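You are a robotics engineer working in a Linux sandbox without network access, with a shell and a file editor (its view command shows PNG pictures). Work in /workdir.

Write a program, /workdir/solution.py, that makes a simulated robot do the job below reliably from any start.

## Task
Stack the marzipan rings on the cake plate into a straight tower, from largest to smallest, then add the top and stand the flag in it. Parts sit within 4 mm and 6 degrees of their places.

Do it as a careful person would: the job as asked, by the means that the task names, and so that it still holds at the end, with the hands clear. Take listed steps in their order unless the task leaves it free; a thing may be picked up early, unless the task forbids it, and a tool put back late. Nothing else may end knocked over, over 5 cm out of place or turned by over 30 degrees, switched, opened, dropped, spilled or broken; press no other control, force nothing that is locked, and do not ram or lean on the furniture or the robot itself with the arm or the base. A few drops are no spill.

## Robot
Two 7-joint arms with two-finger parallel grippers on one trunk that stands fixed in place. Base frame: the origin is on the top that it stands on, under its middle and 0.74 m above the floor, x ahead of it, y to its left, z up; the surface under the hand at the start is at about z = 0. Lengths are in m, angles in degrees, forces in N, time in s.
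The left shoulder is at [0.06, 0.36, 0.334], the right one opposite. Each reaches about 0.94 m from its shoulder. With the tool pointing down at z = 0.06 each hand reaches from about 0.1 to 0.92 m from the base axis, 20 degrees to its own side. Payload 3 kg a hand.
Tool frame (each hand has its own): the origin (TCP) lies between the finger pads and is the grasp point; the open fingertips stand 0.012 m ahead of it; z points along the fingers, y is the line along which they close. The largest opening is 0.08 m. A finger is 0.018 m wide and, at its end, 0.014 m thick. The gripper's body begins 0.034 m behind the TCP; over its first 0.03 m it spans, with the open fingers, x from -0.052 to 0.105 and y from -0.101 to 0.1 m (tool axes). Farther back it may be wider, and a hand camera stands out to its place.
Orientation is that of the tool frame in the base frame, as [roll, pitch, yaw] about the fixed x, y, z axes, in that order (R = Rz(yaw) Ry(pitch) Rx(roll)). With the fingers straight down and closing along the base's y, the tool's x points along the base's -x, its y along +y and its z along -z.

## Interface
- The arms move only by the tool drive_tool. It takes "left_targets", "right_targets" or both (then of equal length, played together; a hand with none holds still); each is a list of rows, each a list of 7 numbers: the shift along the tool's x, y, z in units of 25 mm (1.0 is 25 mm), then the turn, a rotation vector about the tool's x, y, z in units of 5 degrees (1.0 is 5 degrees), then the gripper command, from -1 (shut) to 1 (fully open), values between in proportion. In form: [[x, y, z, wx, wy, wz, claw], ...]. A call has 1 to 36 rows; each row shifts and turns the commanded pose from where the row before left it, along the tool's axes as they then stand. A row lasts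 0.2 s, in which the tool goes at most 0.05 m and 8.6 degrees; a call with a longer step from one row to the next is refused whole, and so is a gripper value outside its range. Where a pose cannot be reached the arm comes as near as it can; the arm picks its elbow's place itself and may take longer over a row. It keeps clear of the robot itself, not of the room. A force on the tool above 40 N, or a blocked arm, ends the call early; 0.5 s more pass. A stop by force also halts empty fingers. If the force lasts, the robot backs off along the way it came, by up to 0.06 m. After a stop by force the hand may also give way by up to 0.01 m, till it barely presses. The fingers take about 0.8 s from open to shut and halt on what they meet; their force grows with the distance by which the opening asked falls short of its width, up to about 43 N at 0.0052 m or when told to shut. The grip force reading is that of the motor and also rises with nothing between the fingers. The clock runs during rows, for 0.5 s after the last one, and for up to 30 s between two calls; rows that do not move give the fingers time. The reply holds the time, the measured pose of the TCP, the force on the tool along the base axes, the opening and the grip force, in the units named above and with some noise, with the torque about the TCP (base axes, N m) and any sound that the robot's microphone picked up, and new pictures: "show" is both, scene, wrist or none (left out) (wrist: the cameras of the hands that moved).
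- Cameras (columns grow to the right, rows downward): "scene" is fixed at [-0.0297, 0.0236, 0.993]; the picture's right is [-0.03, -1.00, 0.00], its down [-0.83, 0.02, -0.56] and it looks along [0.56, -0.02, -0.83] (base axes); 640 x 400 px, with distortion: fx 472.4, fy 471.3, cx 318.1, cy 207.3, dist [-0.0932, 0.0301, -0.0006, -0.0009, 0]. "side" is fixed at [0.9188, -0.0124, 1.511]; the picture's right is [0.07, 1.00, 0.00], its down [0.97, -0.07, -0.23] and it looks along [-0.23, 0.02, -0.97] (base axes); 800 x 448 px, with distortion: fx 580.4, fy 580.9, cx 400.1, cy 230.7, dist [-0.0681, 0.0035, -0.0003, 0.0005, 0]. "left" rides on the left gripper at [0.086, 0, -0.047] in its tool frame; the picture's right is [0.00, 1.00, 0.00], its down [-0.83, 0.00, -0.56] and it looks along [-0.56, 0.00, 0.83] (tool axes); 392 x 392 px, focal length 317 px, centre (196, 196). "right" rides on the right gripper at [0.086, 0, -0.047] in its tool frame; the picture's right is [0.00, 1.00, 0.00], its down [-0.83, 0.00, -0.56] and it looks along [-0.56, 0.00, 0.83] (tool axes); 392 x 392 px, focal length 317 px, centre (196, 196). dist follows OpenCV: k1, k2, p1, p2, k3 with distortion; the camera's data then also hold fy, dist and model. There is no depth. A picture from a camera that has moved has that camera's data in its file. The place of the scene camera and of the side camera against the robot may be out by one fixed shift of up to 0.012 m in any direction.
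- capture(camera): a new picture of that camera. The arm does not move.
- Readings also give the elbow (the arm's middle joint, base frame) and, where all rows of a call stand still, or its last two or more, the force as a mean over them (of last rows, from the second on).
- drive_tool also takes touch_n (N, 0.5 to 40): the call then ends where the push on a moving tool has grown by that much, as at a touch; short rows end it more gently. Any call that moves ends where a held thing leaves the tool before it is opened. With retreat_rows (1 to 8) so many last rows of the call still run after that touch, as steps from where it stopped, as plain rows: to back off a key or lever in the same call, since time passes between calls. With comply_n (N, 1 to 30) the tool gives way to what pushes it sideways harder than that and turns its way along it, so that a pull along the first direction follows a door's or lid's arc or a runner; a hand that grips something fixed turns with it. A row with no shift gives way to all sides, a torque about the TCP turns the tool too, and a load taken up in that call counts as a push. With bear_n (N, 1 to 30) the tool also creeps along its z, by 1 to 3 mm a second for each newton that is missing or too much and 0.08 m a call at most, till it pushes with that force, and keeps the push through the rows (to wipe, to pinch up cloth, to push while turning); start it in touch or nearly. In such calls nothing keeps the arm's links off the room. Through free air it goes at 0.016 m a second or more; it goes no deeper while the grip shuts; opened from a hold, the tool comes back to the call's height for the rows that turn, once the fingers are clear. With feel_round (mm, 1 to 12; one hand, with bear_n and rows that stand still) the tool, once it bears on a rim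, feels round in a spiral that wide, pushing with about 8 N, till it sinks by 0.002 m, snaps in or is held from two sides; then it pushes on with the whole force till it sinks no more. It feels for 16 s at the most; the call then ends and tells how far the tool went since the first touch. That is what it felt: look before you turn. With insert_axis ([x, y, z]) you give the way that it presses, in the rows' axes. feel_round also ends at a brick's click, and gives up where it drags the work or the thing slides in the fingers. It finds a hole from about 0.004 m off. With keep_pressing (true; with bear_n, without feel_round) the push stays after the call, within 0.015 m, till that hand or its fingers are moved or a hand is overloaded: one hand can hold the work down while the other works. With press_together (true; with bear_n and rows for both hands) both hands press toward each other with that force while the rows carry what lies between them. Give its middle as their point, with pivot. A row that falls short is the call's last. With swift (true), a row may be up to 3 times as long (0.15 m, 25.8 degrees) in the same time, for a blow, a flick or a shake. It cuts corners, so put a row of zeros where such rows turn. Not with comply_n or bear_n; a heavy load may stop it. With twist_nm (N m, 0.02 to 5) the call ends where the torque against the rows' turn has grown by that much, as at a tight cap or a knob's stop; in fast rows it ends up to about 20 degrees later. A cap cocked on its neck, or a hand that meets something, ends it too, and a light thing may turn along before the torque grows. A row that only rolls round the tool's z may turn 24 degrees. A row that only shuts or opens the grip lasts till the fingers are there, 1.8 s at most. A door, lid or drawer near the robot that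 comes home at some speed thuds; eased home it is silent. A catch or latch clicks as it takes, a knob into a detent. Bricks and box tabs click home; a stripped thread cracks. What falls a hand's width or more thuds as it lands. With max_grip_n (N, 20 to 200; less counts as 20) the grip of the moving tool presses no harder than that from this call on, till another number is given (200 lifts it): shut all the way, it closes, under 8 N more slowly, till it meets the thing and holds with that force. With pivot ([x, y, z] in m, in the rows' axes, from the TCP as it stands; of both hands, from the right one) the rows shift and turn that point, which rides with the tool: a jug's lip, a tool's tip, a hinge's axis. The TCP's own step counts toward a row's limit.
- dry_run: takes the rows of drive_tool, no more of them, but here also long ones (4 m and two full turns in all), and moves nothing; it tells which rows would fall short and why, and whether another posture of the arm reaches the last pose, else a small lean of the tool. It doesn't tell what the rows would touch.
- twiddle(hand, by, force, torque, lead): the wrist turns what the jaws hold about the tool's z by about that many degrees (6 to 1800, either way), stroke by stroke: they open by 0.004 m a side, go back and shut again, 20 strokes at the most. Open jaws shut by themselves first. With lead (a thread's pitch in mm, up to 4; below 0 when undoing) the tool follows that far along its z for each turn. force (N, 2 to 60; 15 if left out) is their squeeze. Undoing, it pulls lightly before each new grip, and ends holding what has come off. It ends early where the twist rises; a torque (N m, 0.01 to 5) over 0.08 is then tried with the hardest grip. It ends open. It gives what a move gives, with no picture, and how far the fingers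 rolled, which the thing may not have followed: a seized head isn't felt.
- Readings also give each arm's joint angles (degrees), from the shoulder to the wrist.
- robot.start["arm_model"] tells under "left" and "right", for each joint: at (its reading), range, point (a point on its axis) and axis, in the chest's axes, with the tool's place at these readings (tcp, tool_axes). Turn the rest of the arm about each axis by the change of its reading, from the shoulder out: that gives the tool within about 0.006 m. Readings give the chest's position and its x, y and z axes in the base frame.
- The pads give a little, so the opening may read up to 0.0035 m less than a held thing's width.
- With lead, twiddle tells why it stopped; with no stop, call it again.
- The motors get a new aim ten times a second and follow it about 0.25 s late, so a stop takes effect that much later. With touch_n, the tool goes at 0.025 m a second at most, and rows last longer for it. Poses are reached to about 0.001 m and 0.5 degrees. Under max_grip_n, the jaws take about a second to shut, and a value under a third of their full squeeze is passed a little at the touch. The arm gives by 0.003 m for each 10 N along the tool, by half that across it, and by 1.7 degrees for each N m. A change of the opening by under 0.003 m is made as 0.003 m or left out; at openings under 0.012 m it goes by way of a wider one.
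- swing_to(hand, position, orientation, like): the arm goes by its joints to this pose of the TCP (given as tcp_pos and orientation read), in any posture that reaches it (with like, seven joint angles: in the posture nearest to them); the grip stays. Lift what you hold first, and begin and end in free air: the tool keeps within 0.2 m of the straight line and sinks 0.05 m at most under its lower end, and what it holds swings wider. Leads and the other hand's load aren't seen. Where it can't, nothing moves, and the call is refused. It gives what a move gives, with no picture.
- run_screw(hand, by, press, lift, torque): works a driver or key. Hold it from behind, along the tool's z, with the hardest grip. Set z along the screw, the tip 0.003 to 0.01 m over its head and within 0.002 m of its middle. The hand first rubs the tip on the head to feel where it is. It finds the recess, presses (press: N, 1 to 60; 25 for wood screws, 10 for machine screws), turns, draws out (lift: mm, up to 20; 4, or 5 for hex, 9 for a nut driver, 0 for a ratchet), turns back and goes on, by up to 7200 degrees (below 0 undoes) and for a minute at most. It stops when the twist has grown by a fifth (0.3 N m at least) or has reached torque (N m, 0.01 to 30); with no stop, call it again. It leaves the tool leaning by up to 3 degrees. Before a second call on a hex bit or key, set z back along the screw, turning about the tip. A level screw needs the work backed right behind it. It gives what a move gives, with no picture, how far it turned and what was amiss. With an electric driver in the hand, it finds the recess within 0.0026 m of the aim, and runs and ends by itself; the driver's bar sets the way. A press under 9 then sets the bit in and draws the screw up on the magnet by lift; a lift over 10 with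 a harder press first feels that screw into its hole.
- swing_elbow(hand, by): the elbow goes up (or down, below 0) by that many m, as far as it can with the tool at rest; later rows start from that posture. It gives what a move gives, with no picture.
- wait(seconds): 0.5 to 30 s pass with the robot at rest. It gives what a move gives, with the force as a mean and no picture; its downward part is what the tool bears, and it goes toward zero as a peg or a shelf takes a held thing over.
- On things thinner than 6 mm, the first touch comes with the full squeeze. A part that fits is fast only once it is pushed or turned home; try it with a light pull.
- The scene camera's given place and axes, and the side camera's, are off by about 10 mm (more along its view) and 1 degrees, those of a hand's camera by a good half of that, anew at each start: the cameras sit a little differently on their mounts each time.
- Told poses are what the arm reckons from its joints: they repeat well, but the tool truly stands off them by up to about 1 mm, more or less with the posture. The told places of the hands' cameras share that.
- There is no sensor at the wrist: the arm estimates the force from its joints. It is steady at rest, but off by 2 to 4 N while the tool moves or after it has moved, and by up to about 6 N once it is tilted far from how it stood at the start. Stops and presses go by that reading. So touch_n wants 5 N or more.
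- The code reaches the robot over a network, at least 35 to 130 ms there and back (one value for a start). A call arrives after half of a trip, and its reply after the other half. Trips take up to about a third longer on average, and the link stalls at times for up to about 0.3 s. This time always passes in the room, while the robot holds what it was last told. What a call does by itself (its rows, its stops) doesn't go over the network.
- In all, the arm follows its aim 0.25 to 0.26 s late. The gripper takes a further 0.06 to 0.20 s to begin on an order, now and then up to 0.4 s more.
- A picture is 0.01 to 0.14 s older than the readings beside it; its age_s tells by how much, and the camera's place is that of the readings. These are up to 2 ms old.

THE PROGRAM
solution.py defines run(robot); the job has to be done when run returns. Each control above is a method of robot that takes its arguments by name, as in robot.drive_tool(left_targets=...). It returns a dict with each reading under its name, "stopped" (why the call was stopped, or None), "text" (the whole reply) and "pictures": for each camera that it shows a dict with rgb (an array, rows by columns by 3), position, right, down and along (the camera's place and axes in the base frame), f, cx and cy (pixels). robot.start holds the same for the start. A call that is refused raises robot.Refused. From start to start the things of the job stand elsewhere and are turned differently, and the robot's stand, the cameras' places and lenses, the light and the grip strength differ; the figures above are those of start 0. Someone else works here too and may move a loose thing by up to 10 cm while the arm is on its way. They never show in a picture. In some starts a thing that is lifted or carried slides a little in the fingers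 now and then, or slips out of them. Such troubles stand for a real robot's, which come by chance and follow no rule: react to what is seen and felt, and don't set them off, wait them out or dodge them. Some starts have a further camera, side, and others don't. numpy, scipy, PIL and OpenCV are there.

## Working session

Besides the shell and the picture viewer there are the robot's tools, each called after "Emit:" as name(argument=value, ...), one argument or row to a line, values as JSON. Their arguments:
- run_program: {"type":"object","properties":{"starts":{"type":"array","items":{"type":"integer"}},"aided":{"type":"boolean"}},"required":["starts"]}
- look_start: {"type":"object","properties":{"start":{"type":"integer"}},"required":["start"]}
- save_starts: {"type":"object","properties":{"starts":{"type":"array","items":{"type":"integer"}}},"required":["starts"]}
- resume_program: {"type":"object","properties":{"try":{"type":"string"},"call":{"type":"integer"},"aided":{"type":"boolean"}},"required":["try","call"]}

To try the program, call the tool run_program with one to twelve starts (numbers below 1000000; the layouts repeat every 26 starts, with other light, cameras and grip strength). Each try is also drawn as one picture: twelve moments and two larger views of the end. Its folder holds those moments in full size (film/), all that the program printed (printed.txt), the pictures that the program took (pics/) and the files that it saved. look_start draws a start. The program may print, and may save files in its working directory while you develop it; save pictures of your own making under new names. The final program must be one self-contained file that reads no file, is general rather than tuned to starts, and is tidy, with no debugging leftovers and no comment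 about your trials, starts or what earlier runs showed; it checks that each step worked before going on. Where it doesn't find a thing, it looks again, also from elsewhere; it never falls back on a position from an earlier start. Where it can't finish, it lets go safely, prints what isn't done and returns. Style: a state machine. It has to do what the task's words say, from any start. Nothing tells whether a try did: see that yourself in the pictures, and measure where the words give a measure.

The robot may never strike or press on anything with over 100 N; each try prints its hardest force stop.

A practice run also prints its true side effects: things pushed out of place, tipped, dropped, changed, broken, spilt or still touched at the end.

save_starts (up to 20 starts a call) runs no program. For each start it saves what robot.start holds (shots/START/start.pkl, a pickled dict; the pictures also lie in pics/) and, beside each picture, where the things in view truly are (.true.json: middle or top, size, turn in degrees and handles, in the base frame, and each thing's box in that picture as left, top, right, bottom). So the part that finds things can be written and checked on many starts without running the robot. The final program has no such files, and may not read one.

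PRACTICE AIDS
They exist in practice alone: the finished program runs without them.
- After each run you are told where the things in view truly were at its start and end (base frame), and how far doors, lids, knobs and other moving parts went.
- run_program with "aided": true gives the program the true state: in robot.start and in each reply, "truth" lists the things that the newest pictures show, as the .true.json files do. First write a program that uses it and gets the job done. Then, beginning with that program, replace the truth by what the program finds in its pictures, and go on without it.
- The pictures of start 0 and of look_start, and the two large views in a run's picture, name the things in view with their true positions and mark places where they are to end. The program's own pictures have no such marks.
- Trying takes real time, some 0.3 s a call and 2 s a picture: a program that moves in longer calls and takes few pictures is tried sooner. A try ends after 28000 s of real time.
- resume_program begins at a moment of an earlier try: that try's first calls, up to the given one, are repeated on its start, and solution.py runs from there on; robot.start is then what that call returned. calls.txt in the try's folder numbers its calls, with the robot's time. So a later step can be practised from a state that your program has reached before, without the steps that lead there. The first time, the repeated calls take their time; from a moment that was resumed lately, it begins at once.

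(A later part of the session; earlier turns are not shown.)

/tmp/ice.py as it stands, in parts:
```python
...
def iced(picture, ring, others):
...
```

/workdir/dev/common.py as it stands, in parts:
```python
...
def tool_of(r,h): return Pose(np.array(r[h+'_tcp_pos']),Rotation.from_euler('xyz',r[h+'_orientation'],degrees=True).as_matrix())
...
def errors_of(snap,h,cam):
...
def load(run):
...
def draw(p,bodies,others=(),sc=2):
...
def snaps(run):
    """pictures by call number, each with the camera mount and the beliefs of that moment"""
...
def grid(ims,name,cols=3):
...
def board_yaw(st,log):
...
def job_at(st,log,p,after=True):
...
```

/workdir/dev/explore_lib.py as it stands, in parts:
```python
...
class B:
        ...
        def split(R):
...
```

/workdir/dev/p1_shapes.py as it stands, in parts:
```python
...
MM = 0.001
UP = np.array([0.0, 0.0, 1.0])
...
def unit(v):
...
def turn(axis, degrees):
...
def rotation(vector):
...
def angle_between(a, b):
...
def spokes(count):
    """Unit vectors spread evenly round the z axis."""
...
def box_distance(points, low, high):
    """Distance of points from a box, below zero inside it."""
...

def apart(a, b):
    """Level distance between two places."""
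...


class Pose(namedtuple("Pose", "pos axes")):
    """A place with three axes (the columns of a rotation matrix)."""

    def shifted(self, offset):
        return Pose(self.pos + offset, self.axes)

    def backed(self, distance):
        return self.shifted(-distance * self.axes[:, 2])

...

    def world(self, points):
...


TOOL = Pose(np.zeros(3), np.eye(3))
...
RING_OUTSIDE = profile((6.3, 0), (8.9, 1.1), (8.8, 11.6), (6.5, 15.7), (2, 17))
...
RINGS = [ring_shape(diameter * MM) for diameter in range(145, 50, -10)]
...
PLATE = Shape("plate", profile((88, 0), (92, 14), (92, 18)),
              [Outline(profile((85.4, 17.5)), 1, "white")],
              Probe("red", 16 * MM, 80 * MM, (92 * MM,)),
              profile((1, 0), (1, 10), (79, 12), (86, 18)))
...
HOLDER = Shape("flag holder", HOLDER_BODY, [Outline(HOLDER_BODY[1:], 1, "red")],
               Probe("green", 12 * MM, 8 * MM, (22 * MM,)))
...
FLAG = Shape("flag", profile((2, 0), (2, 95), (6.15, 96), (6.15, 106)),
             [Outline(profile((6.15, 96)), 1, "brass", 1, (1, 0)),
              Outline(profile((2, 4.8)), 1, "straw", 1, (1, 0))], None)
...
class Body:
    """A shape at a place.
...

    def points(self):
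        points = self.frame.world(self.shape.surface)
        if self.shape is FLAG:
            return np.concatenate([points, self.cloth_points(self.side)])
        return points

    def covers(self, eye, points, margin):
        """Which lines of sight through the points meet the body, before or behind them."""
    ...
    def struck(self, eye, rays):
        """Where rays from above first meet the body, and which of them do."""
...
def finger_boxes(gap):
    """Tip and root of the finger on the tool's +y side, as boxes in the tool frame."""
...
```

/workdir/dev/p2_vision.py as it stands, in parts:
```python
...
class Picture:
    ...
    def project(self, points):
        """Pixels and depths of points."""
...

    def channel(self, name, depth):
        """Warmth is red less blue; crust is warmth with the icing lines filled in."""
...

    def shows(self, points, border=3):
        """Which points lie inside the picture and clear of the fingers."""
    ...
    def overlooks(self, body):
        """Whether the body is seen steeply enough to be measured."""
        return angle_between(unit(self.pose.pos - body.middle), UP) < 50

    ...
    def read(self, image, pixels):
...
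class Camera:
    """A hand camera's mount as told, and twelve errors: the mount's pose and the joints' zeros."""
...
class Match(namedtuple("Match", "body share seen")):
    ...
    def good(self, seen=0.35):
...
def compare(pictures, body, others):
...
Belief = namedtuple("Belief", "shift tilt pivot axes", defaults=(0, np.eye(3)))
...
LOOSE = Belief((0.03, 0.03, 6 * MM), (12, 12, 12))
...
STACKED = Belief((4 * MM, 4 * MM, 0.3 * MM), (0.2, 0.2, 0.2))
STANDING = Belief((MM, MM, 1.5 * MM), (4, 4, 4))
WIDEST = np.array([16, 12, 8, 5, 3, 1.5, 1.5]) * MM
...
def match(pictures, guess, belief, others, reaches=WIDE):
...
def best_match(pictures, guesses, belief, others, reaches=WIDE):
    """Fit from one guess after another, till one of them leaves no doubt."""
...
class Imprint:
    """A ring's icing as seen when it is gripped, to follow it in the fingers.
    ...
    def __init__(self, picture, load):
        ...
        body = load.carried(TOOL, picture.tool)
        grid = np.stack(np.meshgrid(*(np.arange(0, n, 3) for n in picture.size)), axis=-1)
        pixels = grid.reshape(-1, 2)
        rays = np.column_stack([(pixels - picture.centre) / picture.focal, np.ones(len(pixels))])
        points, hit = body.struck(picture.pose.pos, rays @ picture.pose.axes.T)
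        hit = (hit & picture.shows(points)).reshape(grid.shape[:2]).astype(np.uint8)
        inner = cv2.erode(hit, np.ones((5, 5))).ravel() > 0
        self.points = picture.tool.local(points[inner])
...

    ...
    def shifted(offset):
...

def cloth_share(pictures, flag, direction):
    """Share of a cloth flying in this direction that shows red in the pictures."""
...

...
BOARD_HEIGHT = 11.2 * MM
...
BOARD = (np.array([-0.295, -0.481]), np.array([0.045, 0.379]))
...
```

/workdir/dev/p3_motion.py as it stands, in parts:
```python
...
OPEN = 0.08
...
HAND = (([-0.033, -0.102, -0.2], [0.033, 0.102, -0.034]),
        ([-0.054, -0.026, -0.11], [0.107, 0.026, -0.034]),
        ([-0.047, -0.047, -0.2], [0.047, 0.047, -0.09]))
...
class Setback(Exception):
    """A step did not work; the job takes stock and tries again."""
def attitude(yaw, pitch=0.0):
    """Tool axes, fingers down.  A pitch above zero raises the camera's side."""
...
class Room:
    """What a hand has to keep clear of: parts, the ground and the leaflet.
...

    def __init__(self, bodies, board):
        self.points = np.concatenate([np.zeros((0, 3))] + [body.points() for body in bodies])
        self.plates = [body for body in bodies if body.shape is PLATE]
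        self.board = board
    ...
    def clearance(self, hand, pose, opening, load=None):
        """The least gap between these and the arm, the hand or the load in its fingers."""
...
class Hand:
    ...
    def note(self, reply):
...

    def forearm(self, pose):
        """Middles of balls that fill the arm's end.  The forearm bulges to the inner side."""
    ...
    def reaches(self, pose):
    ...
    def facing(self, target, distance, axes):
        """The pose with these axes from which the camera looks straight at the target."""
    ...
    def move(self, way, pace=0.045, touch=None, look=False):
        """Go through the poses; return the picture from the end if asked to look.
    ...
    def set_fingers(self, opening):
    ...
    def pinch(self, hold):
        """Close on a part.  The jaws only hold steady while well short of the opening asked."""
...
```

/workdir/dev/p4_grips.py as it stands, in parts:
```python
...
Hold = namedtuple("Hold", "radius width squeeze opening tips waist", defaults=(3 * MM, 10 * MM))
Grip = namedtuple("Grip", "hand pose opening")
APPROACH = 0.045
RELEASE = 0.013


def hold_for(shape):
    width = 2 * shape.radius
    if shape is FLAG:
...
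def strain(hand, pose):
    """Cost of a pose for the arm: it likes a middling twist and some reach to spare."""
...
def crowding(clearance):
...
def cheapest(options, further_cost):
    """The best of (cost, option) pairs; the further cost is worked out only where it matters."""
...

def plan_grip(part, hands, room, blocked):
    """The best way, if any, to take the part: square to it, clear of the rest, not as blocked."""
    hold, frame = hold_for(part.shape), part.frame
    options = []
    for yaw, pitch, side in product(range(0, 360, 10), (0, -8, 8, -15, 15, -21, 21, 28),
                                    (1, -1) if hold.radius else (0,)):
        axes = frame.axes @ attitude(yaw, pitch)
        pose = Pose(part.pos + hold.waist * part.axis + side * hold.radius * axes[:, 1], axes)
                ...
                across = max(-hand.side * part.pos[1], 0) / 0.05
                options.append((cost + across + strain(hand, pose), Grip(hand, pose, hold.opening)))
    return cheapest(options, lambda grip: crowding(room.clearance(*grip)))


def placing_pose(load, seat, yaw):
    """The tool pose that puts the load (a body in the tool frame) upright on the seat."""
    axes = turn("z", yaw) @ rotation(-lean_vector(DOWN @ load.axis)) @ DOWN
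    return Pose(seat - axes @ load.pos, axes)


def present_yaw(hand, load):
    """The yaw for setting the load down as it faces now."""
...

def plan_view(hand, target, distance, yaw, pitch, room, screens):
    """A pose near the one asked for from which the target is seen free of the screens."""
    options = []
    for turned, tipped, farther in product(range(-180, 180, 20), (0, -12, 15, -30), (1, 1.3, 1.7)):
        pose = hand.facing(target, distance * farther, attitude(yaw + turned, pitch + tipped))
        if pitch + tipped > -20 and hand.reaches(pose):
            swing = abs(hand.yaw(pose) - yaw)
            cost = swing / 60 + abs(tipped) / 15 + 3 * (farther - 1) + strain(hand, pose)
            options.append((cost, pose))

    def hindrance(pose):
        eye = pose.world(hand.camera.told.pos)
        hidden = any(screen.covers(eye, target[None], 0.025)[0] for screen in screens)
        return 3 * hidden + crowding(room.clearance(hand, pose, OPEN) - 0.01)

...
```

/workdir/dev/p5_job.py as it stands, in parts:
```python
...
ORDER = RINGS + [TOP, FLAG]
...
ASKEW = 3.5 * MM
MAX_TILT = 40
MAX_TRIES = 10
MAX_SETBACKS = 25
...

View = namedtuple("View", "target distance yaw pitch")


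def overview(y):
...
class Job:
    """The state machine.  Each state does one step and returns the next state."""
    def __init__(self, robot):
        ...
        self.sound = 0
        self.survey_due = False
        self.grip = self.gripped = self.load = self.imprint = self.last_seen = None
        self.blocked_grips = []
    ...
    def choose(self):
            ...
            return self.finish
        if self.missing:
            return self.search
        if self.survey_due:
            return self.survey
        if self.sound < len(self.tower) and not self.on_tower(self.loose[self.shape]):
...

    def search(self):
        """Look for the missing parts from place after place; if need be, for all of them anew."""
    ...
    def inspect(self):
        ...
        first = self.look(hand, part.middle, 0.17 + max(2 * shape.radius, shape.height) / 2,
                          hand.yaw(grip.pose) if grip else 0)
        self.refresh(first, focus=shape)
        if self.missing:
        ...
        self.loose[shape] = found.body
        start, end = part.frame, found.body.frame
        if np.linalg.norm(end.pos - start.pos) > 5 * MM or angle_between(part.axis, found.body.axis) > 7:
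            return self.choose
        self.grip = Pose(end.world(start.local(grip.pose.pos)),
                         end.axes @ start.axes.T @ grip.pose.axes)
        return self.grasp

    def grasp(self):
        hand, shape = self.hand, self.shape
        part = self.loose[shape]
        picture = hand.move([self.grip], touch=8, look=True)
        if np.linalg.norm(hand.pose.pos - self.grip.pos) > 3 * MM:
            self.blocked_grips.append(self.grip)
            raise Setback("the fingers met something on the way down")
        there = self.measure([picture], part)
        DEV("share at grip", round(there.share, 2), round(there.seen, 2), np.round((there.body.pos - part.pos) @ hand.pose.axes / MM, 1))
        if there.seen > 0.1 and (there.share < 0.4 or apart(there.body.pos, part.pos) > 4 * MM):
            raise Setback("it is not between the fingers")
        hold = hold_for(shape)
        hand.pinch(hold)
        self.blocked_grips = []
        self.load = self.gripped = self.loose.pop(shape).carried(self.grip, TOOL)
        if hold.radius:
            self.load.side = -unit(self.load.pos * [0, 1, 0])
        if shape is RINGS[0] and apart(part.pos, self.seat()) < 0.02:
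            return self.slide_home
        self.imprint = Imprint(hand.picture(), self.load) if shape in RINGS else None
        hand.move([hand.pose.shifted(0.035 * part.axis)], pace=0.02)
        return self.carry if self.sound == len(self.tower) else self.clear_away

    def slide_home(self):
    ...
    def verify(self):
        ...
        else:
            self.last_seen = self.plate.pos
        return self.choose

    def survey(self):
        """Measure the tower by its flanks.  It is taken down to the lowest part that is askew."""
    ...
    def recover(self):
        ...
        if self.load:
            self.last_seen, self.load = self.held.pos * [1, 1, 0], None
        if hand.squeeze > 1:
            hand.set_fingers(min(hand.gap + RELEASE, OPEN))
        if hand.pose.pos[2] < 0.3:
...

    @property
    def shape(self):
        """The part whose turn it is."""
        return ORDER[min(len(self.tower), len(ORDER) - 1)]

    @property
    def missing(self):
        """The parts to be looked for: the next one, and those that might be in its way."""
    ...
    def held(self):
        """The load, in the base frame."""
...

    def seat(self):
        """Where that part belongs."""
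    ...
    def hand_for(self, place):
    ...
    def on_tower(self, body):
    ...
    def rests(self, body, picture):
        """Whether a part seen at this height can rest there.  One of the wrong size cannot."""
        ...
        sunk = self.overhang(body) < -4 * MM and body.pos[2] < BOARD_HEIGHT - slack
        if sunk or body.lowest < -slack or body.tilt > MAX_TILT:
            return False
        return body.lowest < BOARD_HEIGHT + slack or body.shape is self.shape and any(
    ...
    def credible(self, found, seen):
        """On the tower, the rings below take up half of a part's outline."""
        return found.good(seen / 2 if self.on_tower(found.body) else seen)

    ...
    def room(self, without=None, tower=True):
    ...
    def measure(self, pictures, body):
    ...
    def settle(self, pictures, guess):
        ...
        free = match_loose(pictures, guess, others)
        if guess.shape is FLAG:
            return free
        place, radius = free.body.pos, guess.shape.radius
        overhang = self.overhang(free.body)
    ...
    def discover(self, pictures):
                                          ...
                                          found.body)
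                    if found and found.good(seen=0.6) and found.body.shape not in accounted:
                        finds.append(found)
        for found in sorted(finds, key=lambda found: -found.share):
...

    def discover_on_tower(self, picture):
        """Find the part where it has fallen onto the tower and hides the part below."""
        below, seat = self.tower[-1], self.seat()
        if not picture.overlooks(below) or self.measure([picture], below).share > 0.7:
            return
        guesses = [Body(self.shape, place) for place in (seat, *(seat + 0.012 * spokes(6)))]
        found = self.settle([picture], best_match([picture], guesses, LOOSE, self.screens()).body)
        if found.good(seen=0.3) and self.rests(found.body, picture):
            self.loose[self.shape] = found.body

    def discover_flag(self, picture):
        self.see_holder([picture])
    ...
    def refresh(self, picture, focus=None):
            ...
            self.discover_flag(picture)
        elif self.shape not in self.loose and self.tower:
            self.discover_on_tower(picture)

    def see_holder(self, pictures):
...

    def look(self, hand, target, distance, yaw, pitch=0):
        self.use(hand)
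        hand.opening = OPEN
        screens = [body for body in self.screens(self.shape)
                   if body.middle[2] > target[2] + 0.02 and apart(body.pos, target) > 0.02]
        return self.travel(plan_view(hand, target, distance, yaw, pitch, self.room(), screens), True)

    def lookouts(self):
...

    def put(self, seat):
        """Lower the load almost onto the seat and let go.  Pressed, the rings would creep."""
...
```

```bash
cd /workdir/dev; cat > _e.py <<'E'
from sub import sub
sub('p1_shapes.py',[
('''    @property
    def frame(self):''','''    def flipped(self):
        """The ring that has the same outline as this one and lies the other way up."""
        return Body(self.shape, self.pos + RING_OUTSIDE[1:3, 1].sum() * self.axis, -self.axis)

    @property
    def frame(self):'''),
('''def apart(a, b):''','''def box_points(low, high, step):
    return np.array(list(product(*(np.linspace(a, b, int((b - a) / step) + 2)
                                   for a, b in zip(low, high)))))


def apart(a, b):'''),
('''class Pose(namedtuple("Pose", "pos axes")):
    """A place with three axes (the columns of a rotation matrix)."""
''','''class Pose(namedtuple("Pose", "pos axes")):
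    """A place with three axes (the columns of a rotation matrix)."""

    def carried(self, start, end):
        """The pose after the motion that takes one pose to another."""
        return Pose(end.world(start.local(self.pos)), end.axes @ start.axes.T @ self.axes)
'''),
])
sub('p2_vision.py',[
('''    def channel(self, name, depth):''','''    def rays(self, step):
        """Lines of sight through a grid of pixels, by rows and columns."""
        pixels = np.stack(np.meshgrid(*(np.arange(0, n, step) for n in self.size)), axis=-1)
        local = np.dstack([(pixels - self.centre) / self.focal, np.ones(pixels.shape[:2])])
        return local @ self.pose.axes.T

    def channel(self, name, depth):'''),
('''        grid = np.stack(np.meshgrid(*(np.arange(0, n, 3) for n in picture.size)), axis=-1)
        pixels = grid.reshape(-1, 2)
        rays = np.column_stack([(pixels - picture.centre) / picture.focal, np.ones(len(pixels))])
        points, hit = body.struck(picture.pose.pos, rays @ picture.pose.axes.T)
        hit = (hit & picture.shows(points)).reshape(grid.shape[:2]).astype(np.uint8)
''','''        rays = picture.rays(3)
        points, hit = body.struck(picture.pose.pos, rays.reshape(-1, 3))
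        hit = (hit & picture.shows(points)).reshape(rays.shape[:2]).astype(np.uint8)
'''),
('''        return angle_between(unit(self.pose.pos - body.middle), UP) < 50''',
 '''        return angle_between(unit(self.pose.pos - body.middle), body.axis) < 50'''),
('''def cloth_share(pictures, flag, direction):''','''def iced(picture, ring):
    """Whether the ring shows its iced face.  Its underside is plain."""
    radii = ring.shape.radius - np.arange(5, 12, 2) * MM
    points = ring.frame.world(radii[:, None, None] * spokes(300) + 15 * MM * UP)
    values = picture.read(picture.channel("icing", 1), picture.project(points)[0])
    return np.ptp(np.percentile(values[picture.shows(points)], [50, 95])) > 0.13


def cloth_share(pictures, flag, direction):'''),
])
s=open('p2_vision.py').read().rstrip('\n')+'''


def stray_marzipan(picture, bodies, board):
    """Votes by pixel: for marzipan over the board that is none of the bodies, against all else."""
    marzipan = (picture.channel("icing", 1) < 0.5) & (picture.channel("warmth", 1) > 20)
    marzipan = cv2.morphologyEx(marzipan.astype(np.uint8), cv2.MORPH_CLOSE, np.ones((5, 5))) > 0
    eye, rays = picture.pose.pos, picture.rays(1).reshape(-1, 3)
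    ground = eye + rays * (BOARD_HEIGHT - eye[2]) / np.minimum(rays[:, 2:], -0.01)
    plain = picture.shows(eye + 0.2 * rays)
    for body in bodies:
        plain &= ~body.covers(eye, eye + rays, 2.5 * MM)
    over_board = box_distance(board.local(ground)[:, :2], *BOARD) < -5 * MM
    votes = plain * np.where(marzipan.ravel(), over_board, -2.0)
    return cv2.GaussianBlur(votes.reshape(marzipan.shape), (0, 0), 1.5)


def find_tumbled(pictures, shape, bodies, board, near):
    """Find a part that lies any way up, by trying poses against its silhouettes."""
    maps = [stray_marzipan(picture, bodies, board) for picture in pictures]

    def votes(points):
        return np.mean([picture.read(stray, picture.project(points)[0])
                        for picture, stray in zip(pictures, maps)], axis=0)

    random = np.random.default_rng(0)
    cloud = near + random.uniform([-0.2, -0.2, 0], [0.2, 0.2, 0.25], (800, 800, 3))
    cloud = cloud[votes(cloud) > 0.3]
    if len(cloud) < 30:
        return None
    core = np.concatenate([spokes(12) @ turn("z", 7.5 * k) * (shape.radius - inset * MM) + z * MM * UP
                           for k, (inset, z) in enumerate(product((3, 15), (-5, 5)))])
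    spins = Rotation.random(20000, random).as_matrix()
    middles = random.choice(cloud, len(spins)) - spins @ core[0]
    for scale in 0.7 ** np.arange(9):
        scores = votes(middles[:, None] + core @ spins.swapaxes(1, 2)).mean(axis=1)
        best = np.argsort(-scores)[:100]
        middle, axis = middles[best[0]], spins[best[0], :, 2]
        middles = middles[best].repeat(30, axis=0) + random.normal(0, 8 * MM * scale, (3000, 3))
        spins = rotation(random.normal(0, 0.25 * scale, (3000, 3))) @ spins[best].repeat(30, axis=0)
    axis = np.copysign(1, axis @ (UP + 0.2 * unit(middle - near))) * axis
    DEV("tumbled", np.round(middle, 3), np.round(axis, 2), round(scores.max(), 2), len(cloud))
    return Body(shape, middle - 8 * MM * axis, axis) if scores.max() > 0.2 else None


'''
open('p2_vision.py','w').write(s)
sub('p3_motion.py',[
('''    def forearm(self, pose):''','''    def points(self):
        """The hand as something for the other hand to keep clear of."""
        finger = np.concatenate([box_points(*box, 4 * MM) for box in finger_boxes(self.gap)])
        body = [box_points(*box, 0.02) for box in HAND]
        return self.pose.world(np.concatenate([finger, finger * [1, -1, 1], *body]))

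    def forearm(self, pose):'''),
('''    def __init__(self, bodies, board):
        self.points = np.concatenate([np.zeros((0, 3))] + [body.points() for body in bodies])
''','''    def __init__(self, bodies, board, hands=()):
        self.points = np.concatenate([np.zeros((0, 3))] + [it.points() for it in (*bodies, *hands)])
'''),
])
sub('p4_grips.py',[
('''def plan_grip(part, hands, room, blocked):
    """The best way, if any, to take the part: square to it, clear of the rest, not as blocked."""
    hold, frame = hold_for(part.shape), part.frame
    options = []
    for yaw, pitch, side in product(range(0, 360, 10), (0, -8, 8, -15, 15, -21, 21, 28),
                                    (1, -1) if hold.radius else (0,)):
''','''def plan_grip(part, hands, room, blocked=(), narrower=0):
    """The best way, if any, to take the part: square to it, clear of the rest, not as blocked."""
    hold, frame = hold_for(part.shape), part.frame
    pitches = PITCHES + (STEEP_PITCHES if part.tilt > MAX_TILT else ())
    options = []
    for yaw, pitch, side in product(range(0, 360, 10), pitches, (1, -1) if hold.radius else (0,)):
'''),
('''                options.append((cost + across + strain(hand, pose), Grip(hand, pose, hold.opening)))
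    return cheapest(options, lambda grip: crowding(room.clearance(*grip)))
''','''                options.append((cost + across + strain(hand, pose),
                                Grip(hand, pose, hold.opening - narrower)))

    def hindrance(grip):
        slanted = angle_between(part.axis, -grip.pose.axes[:, 2]) > max(PITCHES) + 1
        if slanted and Room([part], None).clearance(*grip) < 2 * MM:
            return np.inf
        return crowding(room.clearance(*grip))

    return cheapest(options, hindrance)
'''),
('''RELEASE = 0.013
''','''RELEASE = 0.013
MAX_TILT = 40
PITCHES = (0, -8, 8, -15, 15, -21, 21, 28)
STEEP_PITCHES = (-28, -36, 36, -44, 44)
'''),
('''def plan_view(hand, target, distance, yaw, pitch, room, screens):
    """A pose near the one asked for from which the target is seen free of the screens."""
    options = []
    for turned, tipped, farther in product(range(-180, 180, 20), (0, -12, 15, -30), (1, 1.3, 1.7)):
        pose = hand.facing(target, distance * farther, attitude(yaw + turned, pitch + tipped))
        if pitch + tipped > -20 and hand.reaches(pose):
            swing = abs(hand.yaw(pose) - yaw)
            cost = swing / 60 + abs(tipped) / 15 + 3 * (farther - 1) + strain(hand, pose)
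            options.append((cost, pose))

    def hindrance(pose):
        eye = pose.world(hand.camera.told.pos)
        hidden = any(screen.covers(eye, target[None], 0.025)[0] for screen in screens)
''','''def plan_view(hand, view, room, screens):
    """A pose near the one asked for from which the target is seen free of the screens."""
    target, distance, yaw, pitch, face = view
    options = []
    for turned, tipped, farther in product(range(-180, 180, 20), (0, -12, 15, -30), (1, 1.3, 1.7)):
        pose = hand.facing(target, distance * farther, attitude(yaw + turned, pitch + tipped))
        if pitch + tipped > -20 and hand.reaches(pose):
            swing = abs(hand.yaw(pose) - yaw)
            cost = swing / 60 + abs(tipped) / 15 + 3 * (farther - 1) + strain(hand, pose)
            if face is not None:
                slant = angle_between(unit(pose.world(hand.camera.told.pos) - target), face)
                cost += max(slant - 38, 0) / 3
            options.append((cost, pose))

    def hindrance(pose):
        eye = pose.world(hand.camera.told.pos)
        hidden = any(screen.covers(eye, target[None], 0.025)[0] for screen in screens)
'''),
('''Grip = namedtuple("Grip", "hand pose opening")
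''','''Grip = namedtuple("Grip", "hand pose opening")
# A look at a target, with the tool's yaw and pitch; `face` is the side to see it from, if any.
View = namedtuple("View", "target distance yaw pitch face", defaults=(0, None))
'''),
])
sub('p5_job.py',[
('MAX_TILT = 40\n',''),
('''
View = namedtuple("View", "target distance yaw pitch")
''','''# Where the hands meet, well above the tower.
MEETING = np.array([0.58, 0.0, 0.38])
'''),
('''        self.survey_due = False
        self.grip =''','''        self.survey_due = self.fallen = self.inverted = False
        self.grip ='''),
('''        if self.missing:
            return self.search
        if self.survey_due:
''','''        if self.missing:
            return self.find_fallen if self.fallen else self.search
        if self.survey_due:
'''),
('''    def search(self):''','''    def find_fallen(self):
        """Look at the tower from all round.  What has fallen may lie on it or lean against it."""
        target = (self.plate.pos + self.seat()) / 2
        pictures = [self.look(hand, target, 0.36, -hand.side * yaw, pitch)
                    for hand in sorted(self.hands, key=lambda hand: hand is not self.hand)
                    for yaw, pitch in ((50, -6), (90, 20), (130, -6))]
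        part = find_tumbled(pictures, self.shape, self.screens(), self.board, self.plate.pos)
        if part:
            self.loose[self.shape] = part
        self.fallen = False
        return self.choose

    def search(self):'''),
('''                          hand.yaw(grip.pose) if grip else 0)
''','''                          hand.yaw(grip.pose) if grip else 0, face=part.axis if part.tilt > 20 else None)
'''),
('''        start, end = part.frame, found.body.frame
        if np.linalg.norm(end.pos - start.pos) > 5 * MM or angle_between(part.axis, found.body.axis) > 7:
            return self.choose
        self.grip = Pose(end.world(start.local(grip.pose.pos)),
                         end.axes @ start.axes.T @ grip.pose.axes)
        return self.grasp

    def grasp(self):
        hand, shape = self.hand, self.shape
        part = self.loose[shape]
        picture = hand.move([self.grip], touch=8, look=True)
        if np.linalg.norm(hand.pose.pos - self.grip.pos) > 3 * MM:
            self.blocked_grips.append(self.grip)
            raise Setback("the fingers met something on the way down")
        there = self.measure([picture], part)
        DEV("share at grip", round(there.share, 2), round(there.seen, 2), np.round((there.body.pos - part.pos) @ hand.pose.axes / MM, 1))
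        if there.seen > 0.1 and (there.share < 0.4 or apart(there.body.pos, part.pos) > 4 * MM):
            raise Setback("it is not between the fingers")
        hold = hold_for(shape)
        hand.pinch(hold)
        self.blocked_grips = []
        self.load = self.gripped = self.loose.pop(shape).carried(self.grip, TOOL)
        if hold.radius:
            self.load.side = -unit(self.load.pos * [0, 1, 0])
        if shape is RINGS[0] and apart(part.pos, self.seat()) < 0.02:
            return self.slide_home
        self.imprint = Imprint(hand.picture(), self.load) if shape in RINGS else None
        hand.move([hand.pose.shifted(0.035 * part.axis)], pace=0.02)
        return self.carry if self.sound == len(self.tower) else self.clear_away
''','''        if (np.linalg.norm(found.body.pos - part.pos) > 5 * MM
                or angle_between(found.body.axis, part.axis) > 7):
            return self.choose
        self.grip = grip.pose.carried(part.frame, found.body.frame)
        self.inverted = shape in RINGS and not iced(first, found.body)
        return self.grasp

    def grasp(self):
        hand, part = self.hand, self.loose[self.shape]
        self.take(hand, part, self.grip)
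        del self.loose[part.shape]
        if part.shape is RINGS[0] and apart(part.pos, self.seat()) < 0.02 and not self.awkward:
            return self.slide_home
        hand.move([hand.pose.shifted(0.035 * unit(part.axis + UP))], pace=0.02)
        return self.bring

    def bring(self):
        if self.awkward:
            return self.turn_over
        return self.carry if self.sound == len(self.tower) else self.clear_away

    def turn_over(self):
        """Pass the ring to the other hand, which takes it squarely by its other face."""
        giver = self.hand
        taker = self.hand_for(-giver.shoulder)
        on_edge = Pose(MEETING, turn("x", -90 * giver.side))
        self.travel(placing_pose(self.load, np.zeros(3), -45 * giver.side).carried(TOOL, on_edge))
        ring = self.held.flipped()
        grip = plan_grip(ring, [taker], Room([], None, [giver]), narrower=6 * MM)
        if not grip:
            raise Setback("there is no room for the other hand")
        try:
            taker.opening = grip.opening
            pictures = [taker.move([grip.pose.backed(gap)], look=True) for gap in (0.12, APPROACH)]
            found = match(pictures, ring, PRESENTED, ())
            DEV("presented", round(found.share, 2), round(found.seen, 2), np.round((found.body.pos - ring.pos) / MM, 1), np.round(found.body.axis - ring.axis, 3))
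            if not found.good():
                raise Setback("the other hand does not see it")
            self.inverted = not iced(pictures[0], found.body)
            self.take(taker, found.body, grip.pose.carried(ring.frame, found.body.frame))
        finally:
            empty = self.hand_for(-self.hand.shoulder)
            empty.set_fingers(min(empty.gap + 8 * MM, OPEN))
            empty.move([empty.pose.backed(0.08), empty.rest])
        return self.bring
'''),
('''        else:
            self.last_seen = self.plate.pos
        return self.choose
''','''        else:
            self.last_seen, self.fallen = self.plate.pos, shape is not FLAG
        return self.choose
'''),
('''            self.last_seen, self.load = self.held.pos * [1, 1, 0], None
''','''            self.last_seen, self.load = self.held.pos * [1, 1, 0], None
            self.fallen = self.shape is not FLAG and apart(self.last_seen, self.plate.pos) < 0.22
'''),
('''    def seat(self):''','''    @property
    def awkward(self):
        """Whether the load is a ring that cannot be set down as it is held."""
        slant = angle_between(self.load.axis, -UP)
        return self.load.shape in RINGS and (self.inverted or slant > max(PITCHES) + 1)

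    def seat(self):'''),
('''        if sunk or body.lowest < -slack or body.tilt > MAX_TILT:
''','''        if sunk or body.lowest < -slack:
'''),
('''        """On the tower, the rings below take up half of a part's outline."""
        return found.good(seen / 2 if self.on_tower(found.body) else seen)''',
'''        """On or against the tower, the other rings take up half of a part's outline."""
        backed = self.on_tower(found.body) or found.body.tilt > MAX_TILT
        return found.good(seen / 2 if backed else seen)'''),
('''        if guess.shape is FLAG:
            return free
''','''        if guess.shape is FLAG or free.body.tilt > MAX_TILT:
            return free
'''),
('''                    if found and found.good(seen=0.6) and found.body.shape not in accounted:
''','''                    if (found and found.good(seen=0.6) and found.body.tilt < MAX_TILT
                            and found.body.shape not in accounted):
'''),
('''    def discover_on_tower(self, picture):
        """Find the part where it has fallen onto the tower and hides the part below."""
        below, seat = self.tower[-1], self.seat()
        if not picture.overlooks(below) or self.measure([picture], below).share > 0.7:
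            return
        guesses = [Body(self.shape, place) for place in (seat, *(seat + 0.012 * spokes(6)))]
        found = self.settle([picture], best_match([picture], guesses, LOOSE, self.screens()).body)
        if found.good(seen=0.3) and self.rests(found.body, picture):
            self.loose[self.shape] = found.body

''',''),
('''        elif self.shape not in self.loose and self.tower:
            self.discover_on_tower(picture)
''',''),
('''    def look(self, hand, target, distance, yaw, pitch=0):
        self.use(hand)
        hand.opening = OPEN
        screens = [body for body in self.screens(self.shape)
                   if body.middle[2] > target[2] + 0.02 and apart(body.pos, target) > 0.02]
        return self.travel(plan_view(hand, target, distance, yaw, pitch, self.room(), screens), True)
''','''    def look(self, hand, target, distance, yaw, pitch=0, face=None):
        self.use(hand)
        hand.opening = OPEN
        screens = [body for body in self.screens(self.shape)
                   if body.middle[2] > target[2] + 0.02 and apart(body.pos, target) > 0.02]
        pose = plan_view(hand, View(target, distance, yaw, pitch, face), self.room(), screens)
        return self.travel(pose, look=True)
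'''),
('''    def put(self, seat):''','''    def take(self, hand, part, grip):
        """Bring the open fingers round the part, see that it is there and close them."""
        picture = hand.move([grip], touch=8, look=True)
        if np.linalg.norm(hand.pose.pos - grip.pos) > 3 * MM:
            self.blocked_grips.append(grip)
            raise Setback("the fingers met something on their way")
        there = self.measure([picture], part)
        DEV("share at grip", round(there.share, 2), round(there.seen, 2), np.round((there.body.pos - part.pos) @ hand.pose.axes / MM, 1))
        if there.seen > 0.1 and (there.share < 0.4 or apart(there.body.pos, part.pos) > 4 * MM):
            raise Setback("it is not between the fingers")
        hold = hold_for(part.shape)
        hand.pinch(hold)
        self.hand, self.blocked_grips = hand, []
        self.load = self.gripped = part.carried(grip, TOOL)
        if hold.radius:
            self.load.side = -unit(self.load.pos * [0, 1, 0])
        shows_icing = part.shape in RINGS and not self.inverted
        self.imprint = Imprint(hand.picture(), self.load) if shows_icing else None

    def put(self, seat):'''),
])
sub('p2_vision.py',[
('''STANDING = Belief(''','''PRESENTED = Belief((4 * MM, 4 * MM, 4 * MM), (8, 8, 8))
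STANDING = Belief('''),
])
E
python3 _e.py
cat > resume.py <<'E'
"""resume.py RUN N [extra.py...]: build a solution.py that goes on from call N of RUN"""
import sys,pickle,base64,glob,zlib
exec(open('/workdir/dev/common.py').read())
run,n=sys.argv[1],int(sys.argv[2])
st,log=pickle.load(open(f'/workdir/runs/{run}/log.pkl','rb'))
k=[i for i,(t,r) in enumerate(log) if r['snap']['n']==n][0]
snap=dict(log[min(k+1,len(log)-1)][1]['snap'])
if 'errors' not in snap:
    snap['errors']={h:errors_of(snap,h,Camera(tool_of(st,h),st['pictures'][h])) for h in ('left','right')}
yaw=board_yaw(st,log)
st={k:v for k,v in st.items() if k not in('text',)}
st['pictures']={h:{k:v for k,v in s.items() if k!='rgb'} for h,s in st['pictures'].items()}
blob=base64.b64encode(zlib.compress(pickle.dumps((st,snap,yaw)))).decode()
src=''.join(open(f).read() for f in sorted(glob.glob('/workdir/dev/p[0-9]_*.py')))+open('/workdir/dev/tail_dev.py').read()
src+=f'''
def _restore(rec):
    import base64, zlib
    st, snap, yaw = _pickle.loads(zlib.decompress(base64.b64decode("{blob}")))
    now, rec.start = rec.start, st
    rec.n = {n}
    job = Job(rec)
    S = {{x.name: x for x in ORDER + [PLATE, HOLDER]}}
    B = {{S[n]: Body(S[n], a, b) for n, a, b in snap['bodies']}}
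    job.plate, job.holder = B.pop(PLATE), B.pop(HOLDER)
    job.board = Pose(job.holder.pos, turn('z', yaw))
    if FLAG in B: B[FLAG].side = job.board.axes[:, 1]
    for s in ORDER:
        if s in B and apart(B[s].pos, job.plate.pos) < .01 and B[s].tilt < 6: job.tower.append(B.pop(s))
        else: break
    job.sound = len(job.tower)
    job.loose, job.uncalibrated, job.plate_found = B, [], True
    for h in job.hands:
        h.note(now); h.camera.errors = snap['errors'][h.name]; h.camera.doubt = MM
    job.hand = max(job.hands, key=lambda h: np.linalg.norm(h.pose.pos - h.rest.pos))
    job.fallen = job.shape not in job.loose
    job.survey_due = job.fallen and bool(job.tower)
    return job
_make = _restore
'''
for f in sys.argv[3:]: src+=open(f).read()
open('/workdir/solution.py','w').write(src); print(log[k][0],'->',log[min(k+1,len(log)-1)][0])
E
cat > extra_one.py <<'E'

_choose = Job.choose
def _one(self):
    if not hasattr(self, 'n0'): self.n0 = len(self.tower)
    if len(self.tower) > self.n0 and self.sound == len(self.tower): return None
    return _choose(self)
_one.__name__ = 'choose'
Job.choose = _one
E
python3 resume.py 026_start74 115 extra_one.py; grep -n '\[11[3-7]\]' ../runs/026_start74/dev.txt | cut -c1-170
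```

```text
recover 75 mm ring -> search/lookouts/look/travel 75 mm ring
135:   [113] t=266.7 cpu=0.1 grasp 75 mm ring l 5 p=[0.5748, 0.152, 0.0615] o=[180.0, 0.1, 109.9] F=[0.2, 1.0, -1.4] gap=0.0177 14.6 q=[26, 28, -4, 125, 4, 27, -51]  held
136:   [114] t=269.9 cpu=0.4 carry/travel 75 mm ring l 17 p=[0.4889, -0.0002, 0.2027] o=[-179.8, 0.1, 110.2] F=[-0.1, 0.8, 0.3] gap=0.0148 0.0 q=[37, 12, 3, 124, -1, 44, 
138:   [115] t=271.7 cpu=0.0 recover 75 mm ring l 6 p=[0.4888, -0.0004, 0.2424] o=[-179.8, 0.1, 110.2] F=[1.9, -0.9, -0.5] gap=0.0148 0.1 q=[37, 8, 4, 122, 0, 50, -30] 
139:   [116] t=273.6 cpu=0.2 search/lookouts/look/travel 75 mm ring l 6 p=[0.4965, 0.1165, 0.2221] o=[179.9, 2.1, 100.1] F=[-0.1, 0.4, 0.3] gap=0.0801 0.0 q=[29, 0, -1, 1
140:   [117] t=276.5 cpu=0.3 survey/look/travel 75 mm ring l 10 p=[0.3799, 0.03, 0.2343] o=[179.9, 17.9, 134.7] F=[1.1, 1.1, -0.6] gap=0.0801 0.0 q=[34, -12, 13, 155, 6, 
```

Emit:
resume_program(
  try="026_start74",
  call=115,
  aided=true,
)

```text
start 74: the program ran to its end; ended at 500 s after 108 calls; force stops 0; side effects: none; picture: runs/029_start74/film.png
truly, at the start (base frame, m): blue-rimmed cake plate middle [0.474, -0.064, 0.02], turned 88.0 degrees; marzipan ring middle [0.419, -0.453, 0.02], turned 104.0 degrees; marzipan ring middle [0.435, 0.122, 0.02], turned 88.0 degrees; marzipan ring middle [0.636, -0.464, 0.02], turned -34.0 degrees; marzipan ring middle [0.431, 0.363, 0.02], turned -82.0 degrees; marzipan ring middle [0.413, -0.242, 0.02], turned 88.0 degrees; marzipan ring middle [0.634, 0.335, 0.02], turned -17.0 degrees; marzipan ring middle [0.534, -0.241, 0.02], turned 95.0 degrees; marzipan ring middle [0.601, 0.162, 0.02], turned 88.0 degrees; marzipan ring middle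 [0.687, -0.198, 0.019], turned 1.0 degrees; marzipan ring middle [0.633, 0.066, 0.02], turned 88.0 degrees; marzipan top middle [0.698, -0.114, 0.02], turned 130.0 degrees; cake flag middle [0.646, 0.002, 0.064], turned 88.0 degrees; cake board middle [0.519, -0.065, 0.013], turned 88.0 degrees
truly, at the end (base frame, m): blue-rimmed cake plate middle [0.474, -0.064, 0.02], turned 88.0 degrees; marzipan ring middle [0.474, -0.065, 0.031], turned 105.0 degrees; marzipan ring middle [0.473, -0.065, 0.048], turned 59.0 degrees; marzipan ring middle [0.474, -0.064, 0.065], turned -34.0 degrees; marzipan ring middle [0.474, -0.064, 0.082], turned -81.0 degrees; marzipan ring middle [0.474, -0.063, 0.099], turned 87.0 degrees; marzipan ring middle [0.473, -0.065, 0.116], turned -18.0 degrees; marzipan ring middle [0.474, -0.065, 0.133], turned 95.0 degrees; marzipan ring middle [0.661, 0.317, 0.02], turned -28.0 degrees; marzipan ring middle [0.687, -0.198, 0.019], turned 1.0 degrees; marzipan ring middle [0.633, 0.066, 0.02], turned 88.0 degrees; marzipan top middle [0.699, -0.114, 0.02], turned 130.0 degrees; cake flag middle [0.646, 0.002, 0.064], turned 88.0 degrees
truly, parts that move: settle lid turns from 0 (shut) to 97 (open) degrees: -0 at the start, -0 to -0 on the way, -0 at the end
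75 mm ring: the other hand does not see it
75 mm ring: it met something on the way down
75 mm ring: it met something on the way down
75 mm ring: it met something on the way down
75 mm ring: it met something on the way down
75 mm ring: it met something on the way down
75 mm ring: it met something on the way down
75 mm ring: it met something on the way down
75 mm ring: it met something on the way down
75 mm ring: it met something on the way down
75 mm ring: it met something on the way down
75 mm ring: it met something on the way down
75 mm ring: it met something on the way down
75 mm ring: it met something on the way down
75 mm ring: it met something on the way down
75 mm ring: it met something on the way down
75 mm ring: it met something on the way down
75 mm ring: it met something on the way down
75 mm ring: it met something on the way down
75 mm ring: it met something on the way down
75 mm ring: it met something on the way down
75 mm ring: it met something on the way down
75 mm ring: it met something on the way down
75 mm ring: it met something on the way down
75 mm ring: it met something on the way down
Not done: 75 mm ring, 65 mm ring, 55 mm ring, top, flag
it met something on the way down
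```

```bash
cd /workdir; cat > /tmp/log.sh <<'E'
#!/bin/bash
# log.sh RUN [from] [count]
sed 's/cpu=//; s/ q=\[[^]]*\]//; s/mm ring//g; s/F=\[[^]]*\] //' /workdir/runs/$1/dev.txt | tail -n +${2:-1} | head -${3:-50} | cut -c1-${4:-230}
E
chmod +x /tmp/log.sh; /tmp/log.sh 029_start74 1 40
```

```text
   [116] t=273.7 0.1 find_fallen/look/travel 75  l 7 p=[0.3832, 0.0447, 0.3125] o=[-179.8, 5.9, 130.1] gap=0.0801 0.2 
   [117] t=276.8 0.1 find_fallen/look/travel 75  l 12 p=[0.473, -0.0407, 0.3509] o=[179.7, -20.1, 90.0] gap=0.0801 0.0 
   [118] t=279.9 0.1 find_fallen/look/travel 75  l 12 p=[0.5659, 0.0447, 0.3131] o=[180.0, 5.8, 49.8] gap=0.0801 0.0 
   [119] t=284.9 0.1 find_fallen/look/use/travel 75  l 22 p=[0.6593, 0.4598, 0.332] o=[-180.0, -0.1, 179.9] gap=0.0801 0.0 
   [120] t=287.9 0.1 find_fallen/look/travel 75  r 12 p=[0.3824, -0.1732, 0.3132] o=[180.0, 5.8, -129.9] gap=0.0801 0.0 
   [121] t=291.0 0.1 find_fallen/look/travel 75  r 12 p=[0.4743, -0.0883, 0.3518] o=[-179.8, -19.6, -90.5] gap=0.0801 0.1 
   [122] t=294.1 0.1 find_fallen/look/travel 75  r 12 p=[0.565, -0.1729, 0.3138] o=[179.8, 5.6, -49.6] gap=0.0801 0.0 
tumbled [0.535 0.034 0.033] [0.13 0.3  0.95] 0.74 2844
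   [123] t=310.3 13.0 survey/look/travel 75  r 14 p=[0.4174, -0.1845, 0.2365] o=[179.8, 18.1, -115.4] gap=0.0801 0.2 
   [124] t=313.0 0.1 survey/look/travel 75  r 10 p=[0.5074, -0.1926, 0.2361] o=[179.9, 17.7, -75.0] gap=0.0801 0.1 
   [125] t=316.4 0.1 survey/look/travel 75  r 14 p=[0.6021, -0.0986, 0.2359] o=[-179.7, 18.0, -14.6] gap=0.0801 0.1 
survey 145  [-0.3 -0.4] 0.8 0.8
survey 135  [-1.2  0.1] 0.69 0.14
survey 125  [-0.5  0.7] 0.79 0.16
survey 115  [0.1 1. ] 0.73 0.16
survey 105  [0.1 1.3] 0.75 0.18
survey 95  [-1.3 -0.2] 0.67 0.19
survey 85  [0.6 0.1] 0.87 1.55
   [126] t=324.2 1.6 inspect/look/use/travel 75  r 28 p=[0.6592, -0.4604, 0.3344] o=[-180.0, -0.2, 179.9] gap=0.0801 0.0 
   [127] t=328.9 0.1 inspect/look/travel 75  l 20 p=[0.5522, 0.0607, 0.1582] o=[179.9, 0.0, 60.2] gap=0.0801 0.2 
   [128] t=331.0 0.4 inspect/travel 75  l 6 p=[0.519, 0.0636, 0.0832] o=[-179.7, 21.6, 59.9] gap=0.0343 0.1 
   [129] t=333.9 0.2 grasp/take 75  l 11 p=[0.5121, 0.0502, 0.0416] o=[-179.3, 19.9, 60.3] gap=0.0343 0.0 
share at grip 1.0 0.29 [-1.7  0.3  1.2]
   [130] t=335.7 0.0 grasp/take 75  l 3 p=[0.5123, 0.0503, 0.0416] o=[-179.4, 19.9, 60.3] gap=0.0174 14.5 
   [131] t=337.3 0.0 grasp 75  l 5 p=[0.5153, 0.0549, 0.0758] o=[-179.3, 19.9, 60.3] gap=0.0174 14.6  held true [ 0.3 27.4 12.1] tilt 161 est [ 0.  28.   6.5]
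   [132] t=342.5 0.1 turn_over/travel 75  l 23 p=[0.5596, 0.0157, 0.4] o=[-89.8, 45.3, -179.7] gap=0.0174 14.0  held true [-0.1 27.2 11.7] tilt 91 est [ 0.  28.   6.5]
   [133] t=348.5 1.0 turn_over 75  l 0 p=[0.5596, 0.0158, 0.3999] o=[-89.9, 45.4, -179.7] gap=0.0172 14.1  held true [-0.1 27.1 11.9] tilt 91 est [ 0.  28.   6.5]
   [134] t=350.0 0.0 turn_over 75  l 0 p=[0.5596, 0.016, 0.3999] o=[-89.9, 45.4, -179.7] gap=0.0172 14.1  held true [-0.1 27.1 12.1] tilt 91 est [ 0.  28.   6.5]
presented 0.6 1.92 [-0.3  0.5  3.9] [-0.032  0.001 -0.02 ]
   [135] t=351.5 0.1 turn_over 75  l 0 p=[0.5595, 0.0157, 0.3999] o=[-89.9, 45.4, -179.7] gap=0.0172 14.1  held true [-0.2 27.1 12.8] tilt 91 est [ 0.  28.   6.5]
   [136] t=357.2 0.0 turn_over 75  l 0 p=[0.5595, 0.0156, 0.3999] o=[-89.9, 45.4, -179.7] gap=0.0172 13.9  held true [-0.2 27.1 12.7] tilt 91 est [ 0.  28.   6.5]
75 : the other hand does not see it
   [137] t=361.6 0.1 clear_away/put_aside/travel 75  l 16 p=[0.6391, 0.2966, 0.081] o=[-179.7, -0.3, 135.1] gap=0.0172 11.5  held true [ 0.2 27.2 18.9] tilt 179 est [ 0.  28.   6.5]
   [138] t=363.4 0.0 clear_away/put_aside/put 75  l 6 p=[0.6394, 0.2957, 0.0378] o=[179.8, 0.2, 135.1] gap=0.0172 12.0  held true [-0.2 27.4 17.9] tilt 180 est [ 0.  28.   6.5]
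held 0.94 0.34 [-1.8 27.6 16.8] [ 0.16  -0.001 -0.987]
   [139] t=365.0 0.1 clear_away/put_aside/put 75  l 5 p=[0.6407, 0.2963, 0.0395] o=[-180.0, -9.4, 135.1] gap=0.0172 12.4  held true [-0.4 28.3 16.7] tilt 174 est [-0.4 27.6  8.5]
held 0.9 0.34 [-1.8 27.7 16.5] [ 0.161 -0.002 -0.987]
   [140] t=366.3 0.1 clear_away/put_aside/put/shift_load 75  l 4 p=[0.6405, 0.2967, 0.037] o=[-179.9, -9.5, 135.1] gap=0.0172 12.1 stopped in row 3 (left hand): the force on the tool changed by as much as was asked; the commanded 
75 : it met something on the way down
   [141] t=367.9 0.1 clear_away/put_aside/travel 75  l 5 p=[0.64, 0.2954, 0.0842] o=[-179.9, -9.4, 135.1] gap=0.0172 12.2  held true [-0.9 27.3 16.2] tilt 178 est [-0.4 27.7  8.1]
```

```bash
cd /workdir; cat > /tmp/pr.py <<'E'
import sys; sys.path.insert(0,'/workdir/dev')
exec(open('/workdir/dev/common.py').read())
run=sys.argv[1]; ns=list(map(int,sys.argv[2].split(',')))
S=snaps(run); st,log=pickle.load(open(f'/workdir/runs/{run}/log.pkl','rb'))
r=[r for t,r in log if r['snap']['n']==ns[0]][0]
job=job_at(st,log,S[ns[0]])
for h in job.hands: h.note(r); h.camera.errors=errors_of(r['snap'],h.name,h.camera)
job.hand=[h for h in job.hands if h.holding][0]; job.load=S[ns[0]].load
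ring=job.held.flipped()
P=[S[n] for n in ns]
f=match(P,ring,PRESENTED,())
print(f.share,f.seen,(f.body.pos-ring.pos)*1000,f.body.axis,[round(compare([p],f.body,()).share,2) for p in P],[o for o in P[0].truth if 'ring' in o['name'] and o['centre'][2]>.3],f.body.middle*1000)
grid([draw(p,[f.body]) for p in P],'pr',len(P))
E
python3 /tmp/pr.py 029_start74 133,134
```

```text
0.6019736842105263 1.9177215189873418 [-0.32  0.33  3.91] [-0.03 -1.   -0.02] [np.float64(0.52), np.float64(0.69)] [{'name': 'marzipan ring', 'centre': [0.579, 0.004, 0.381], 'size': [0.075, 0.075, 0.017], 'yaw': -1.0, 'tilt': 91, 'foot_top_z': [0.329, 0.433]}] [578.98   5.39 384.  ]
```

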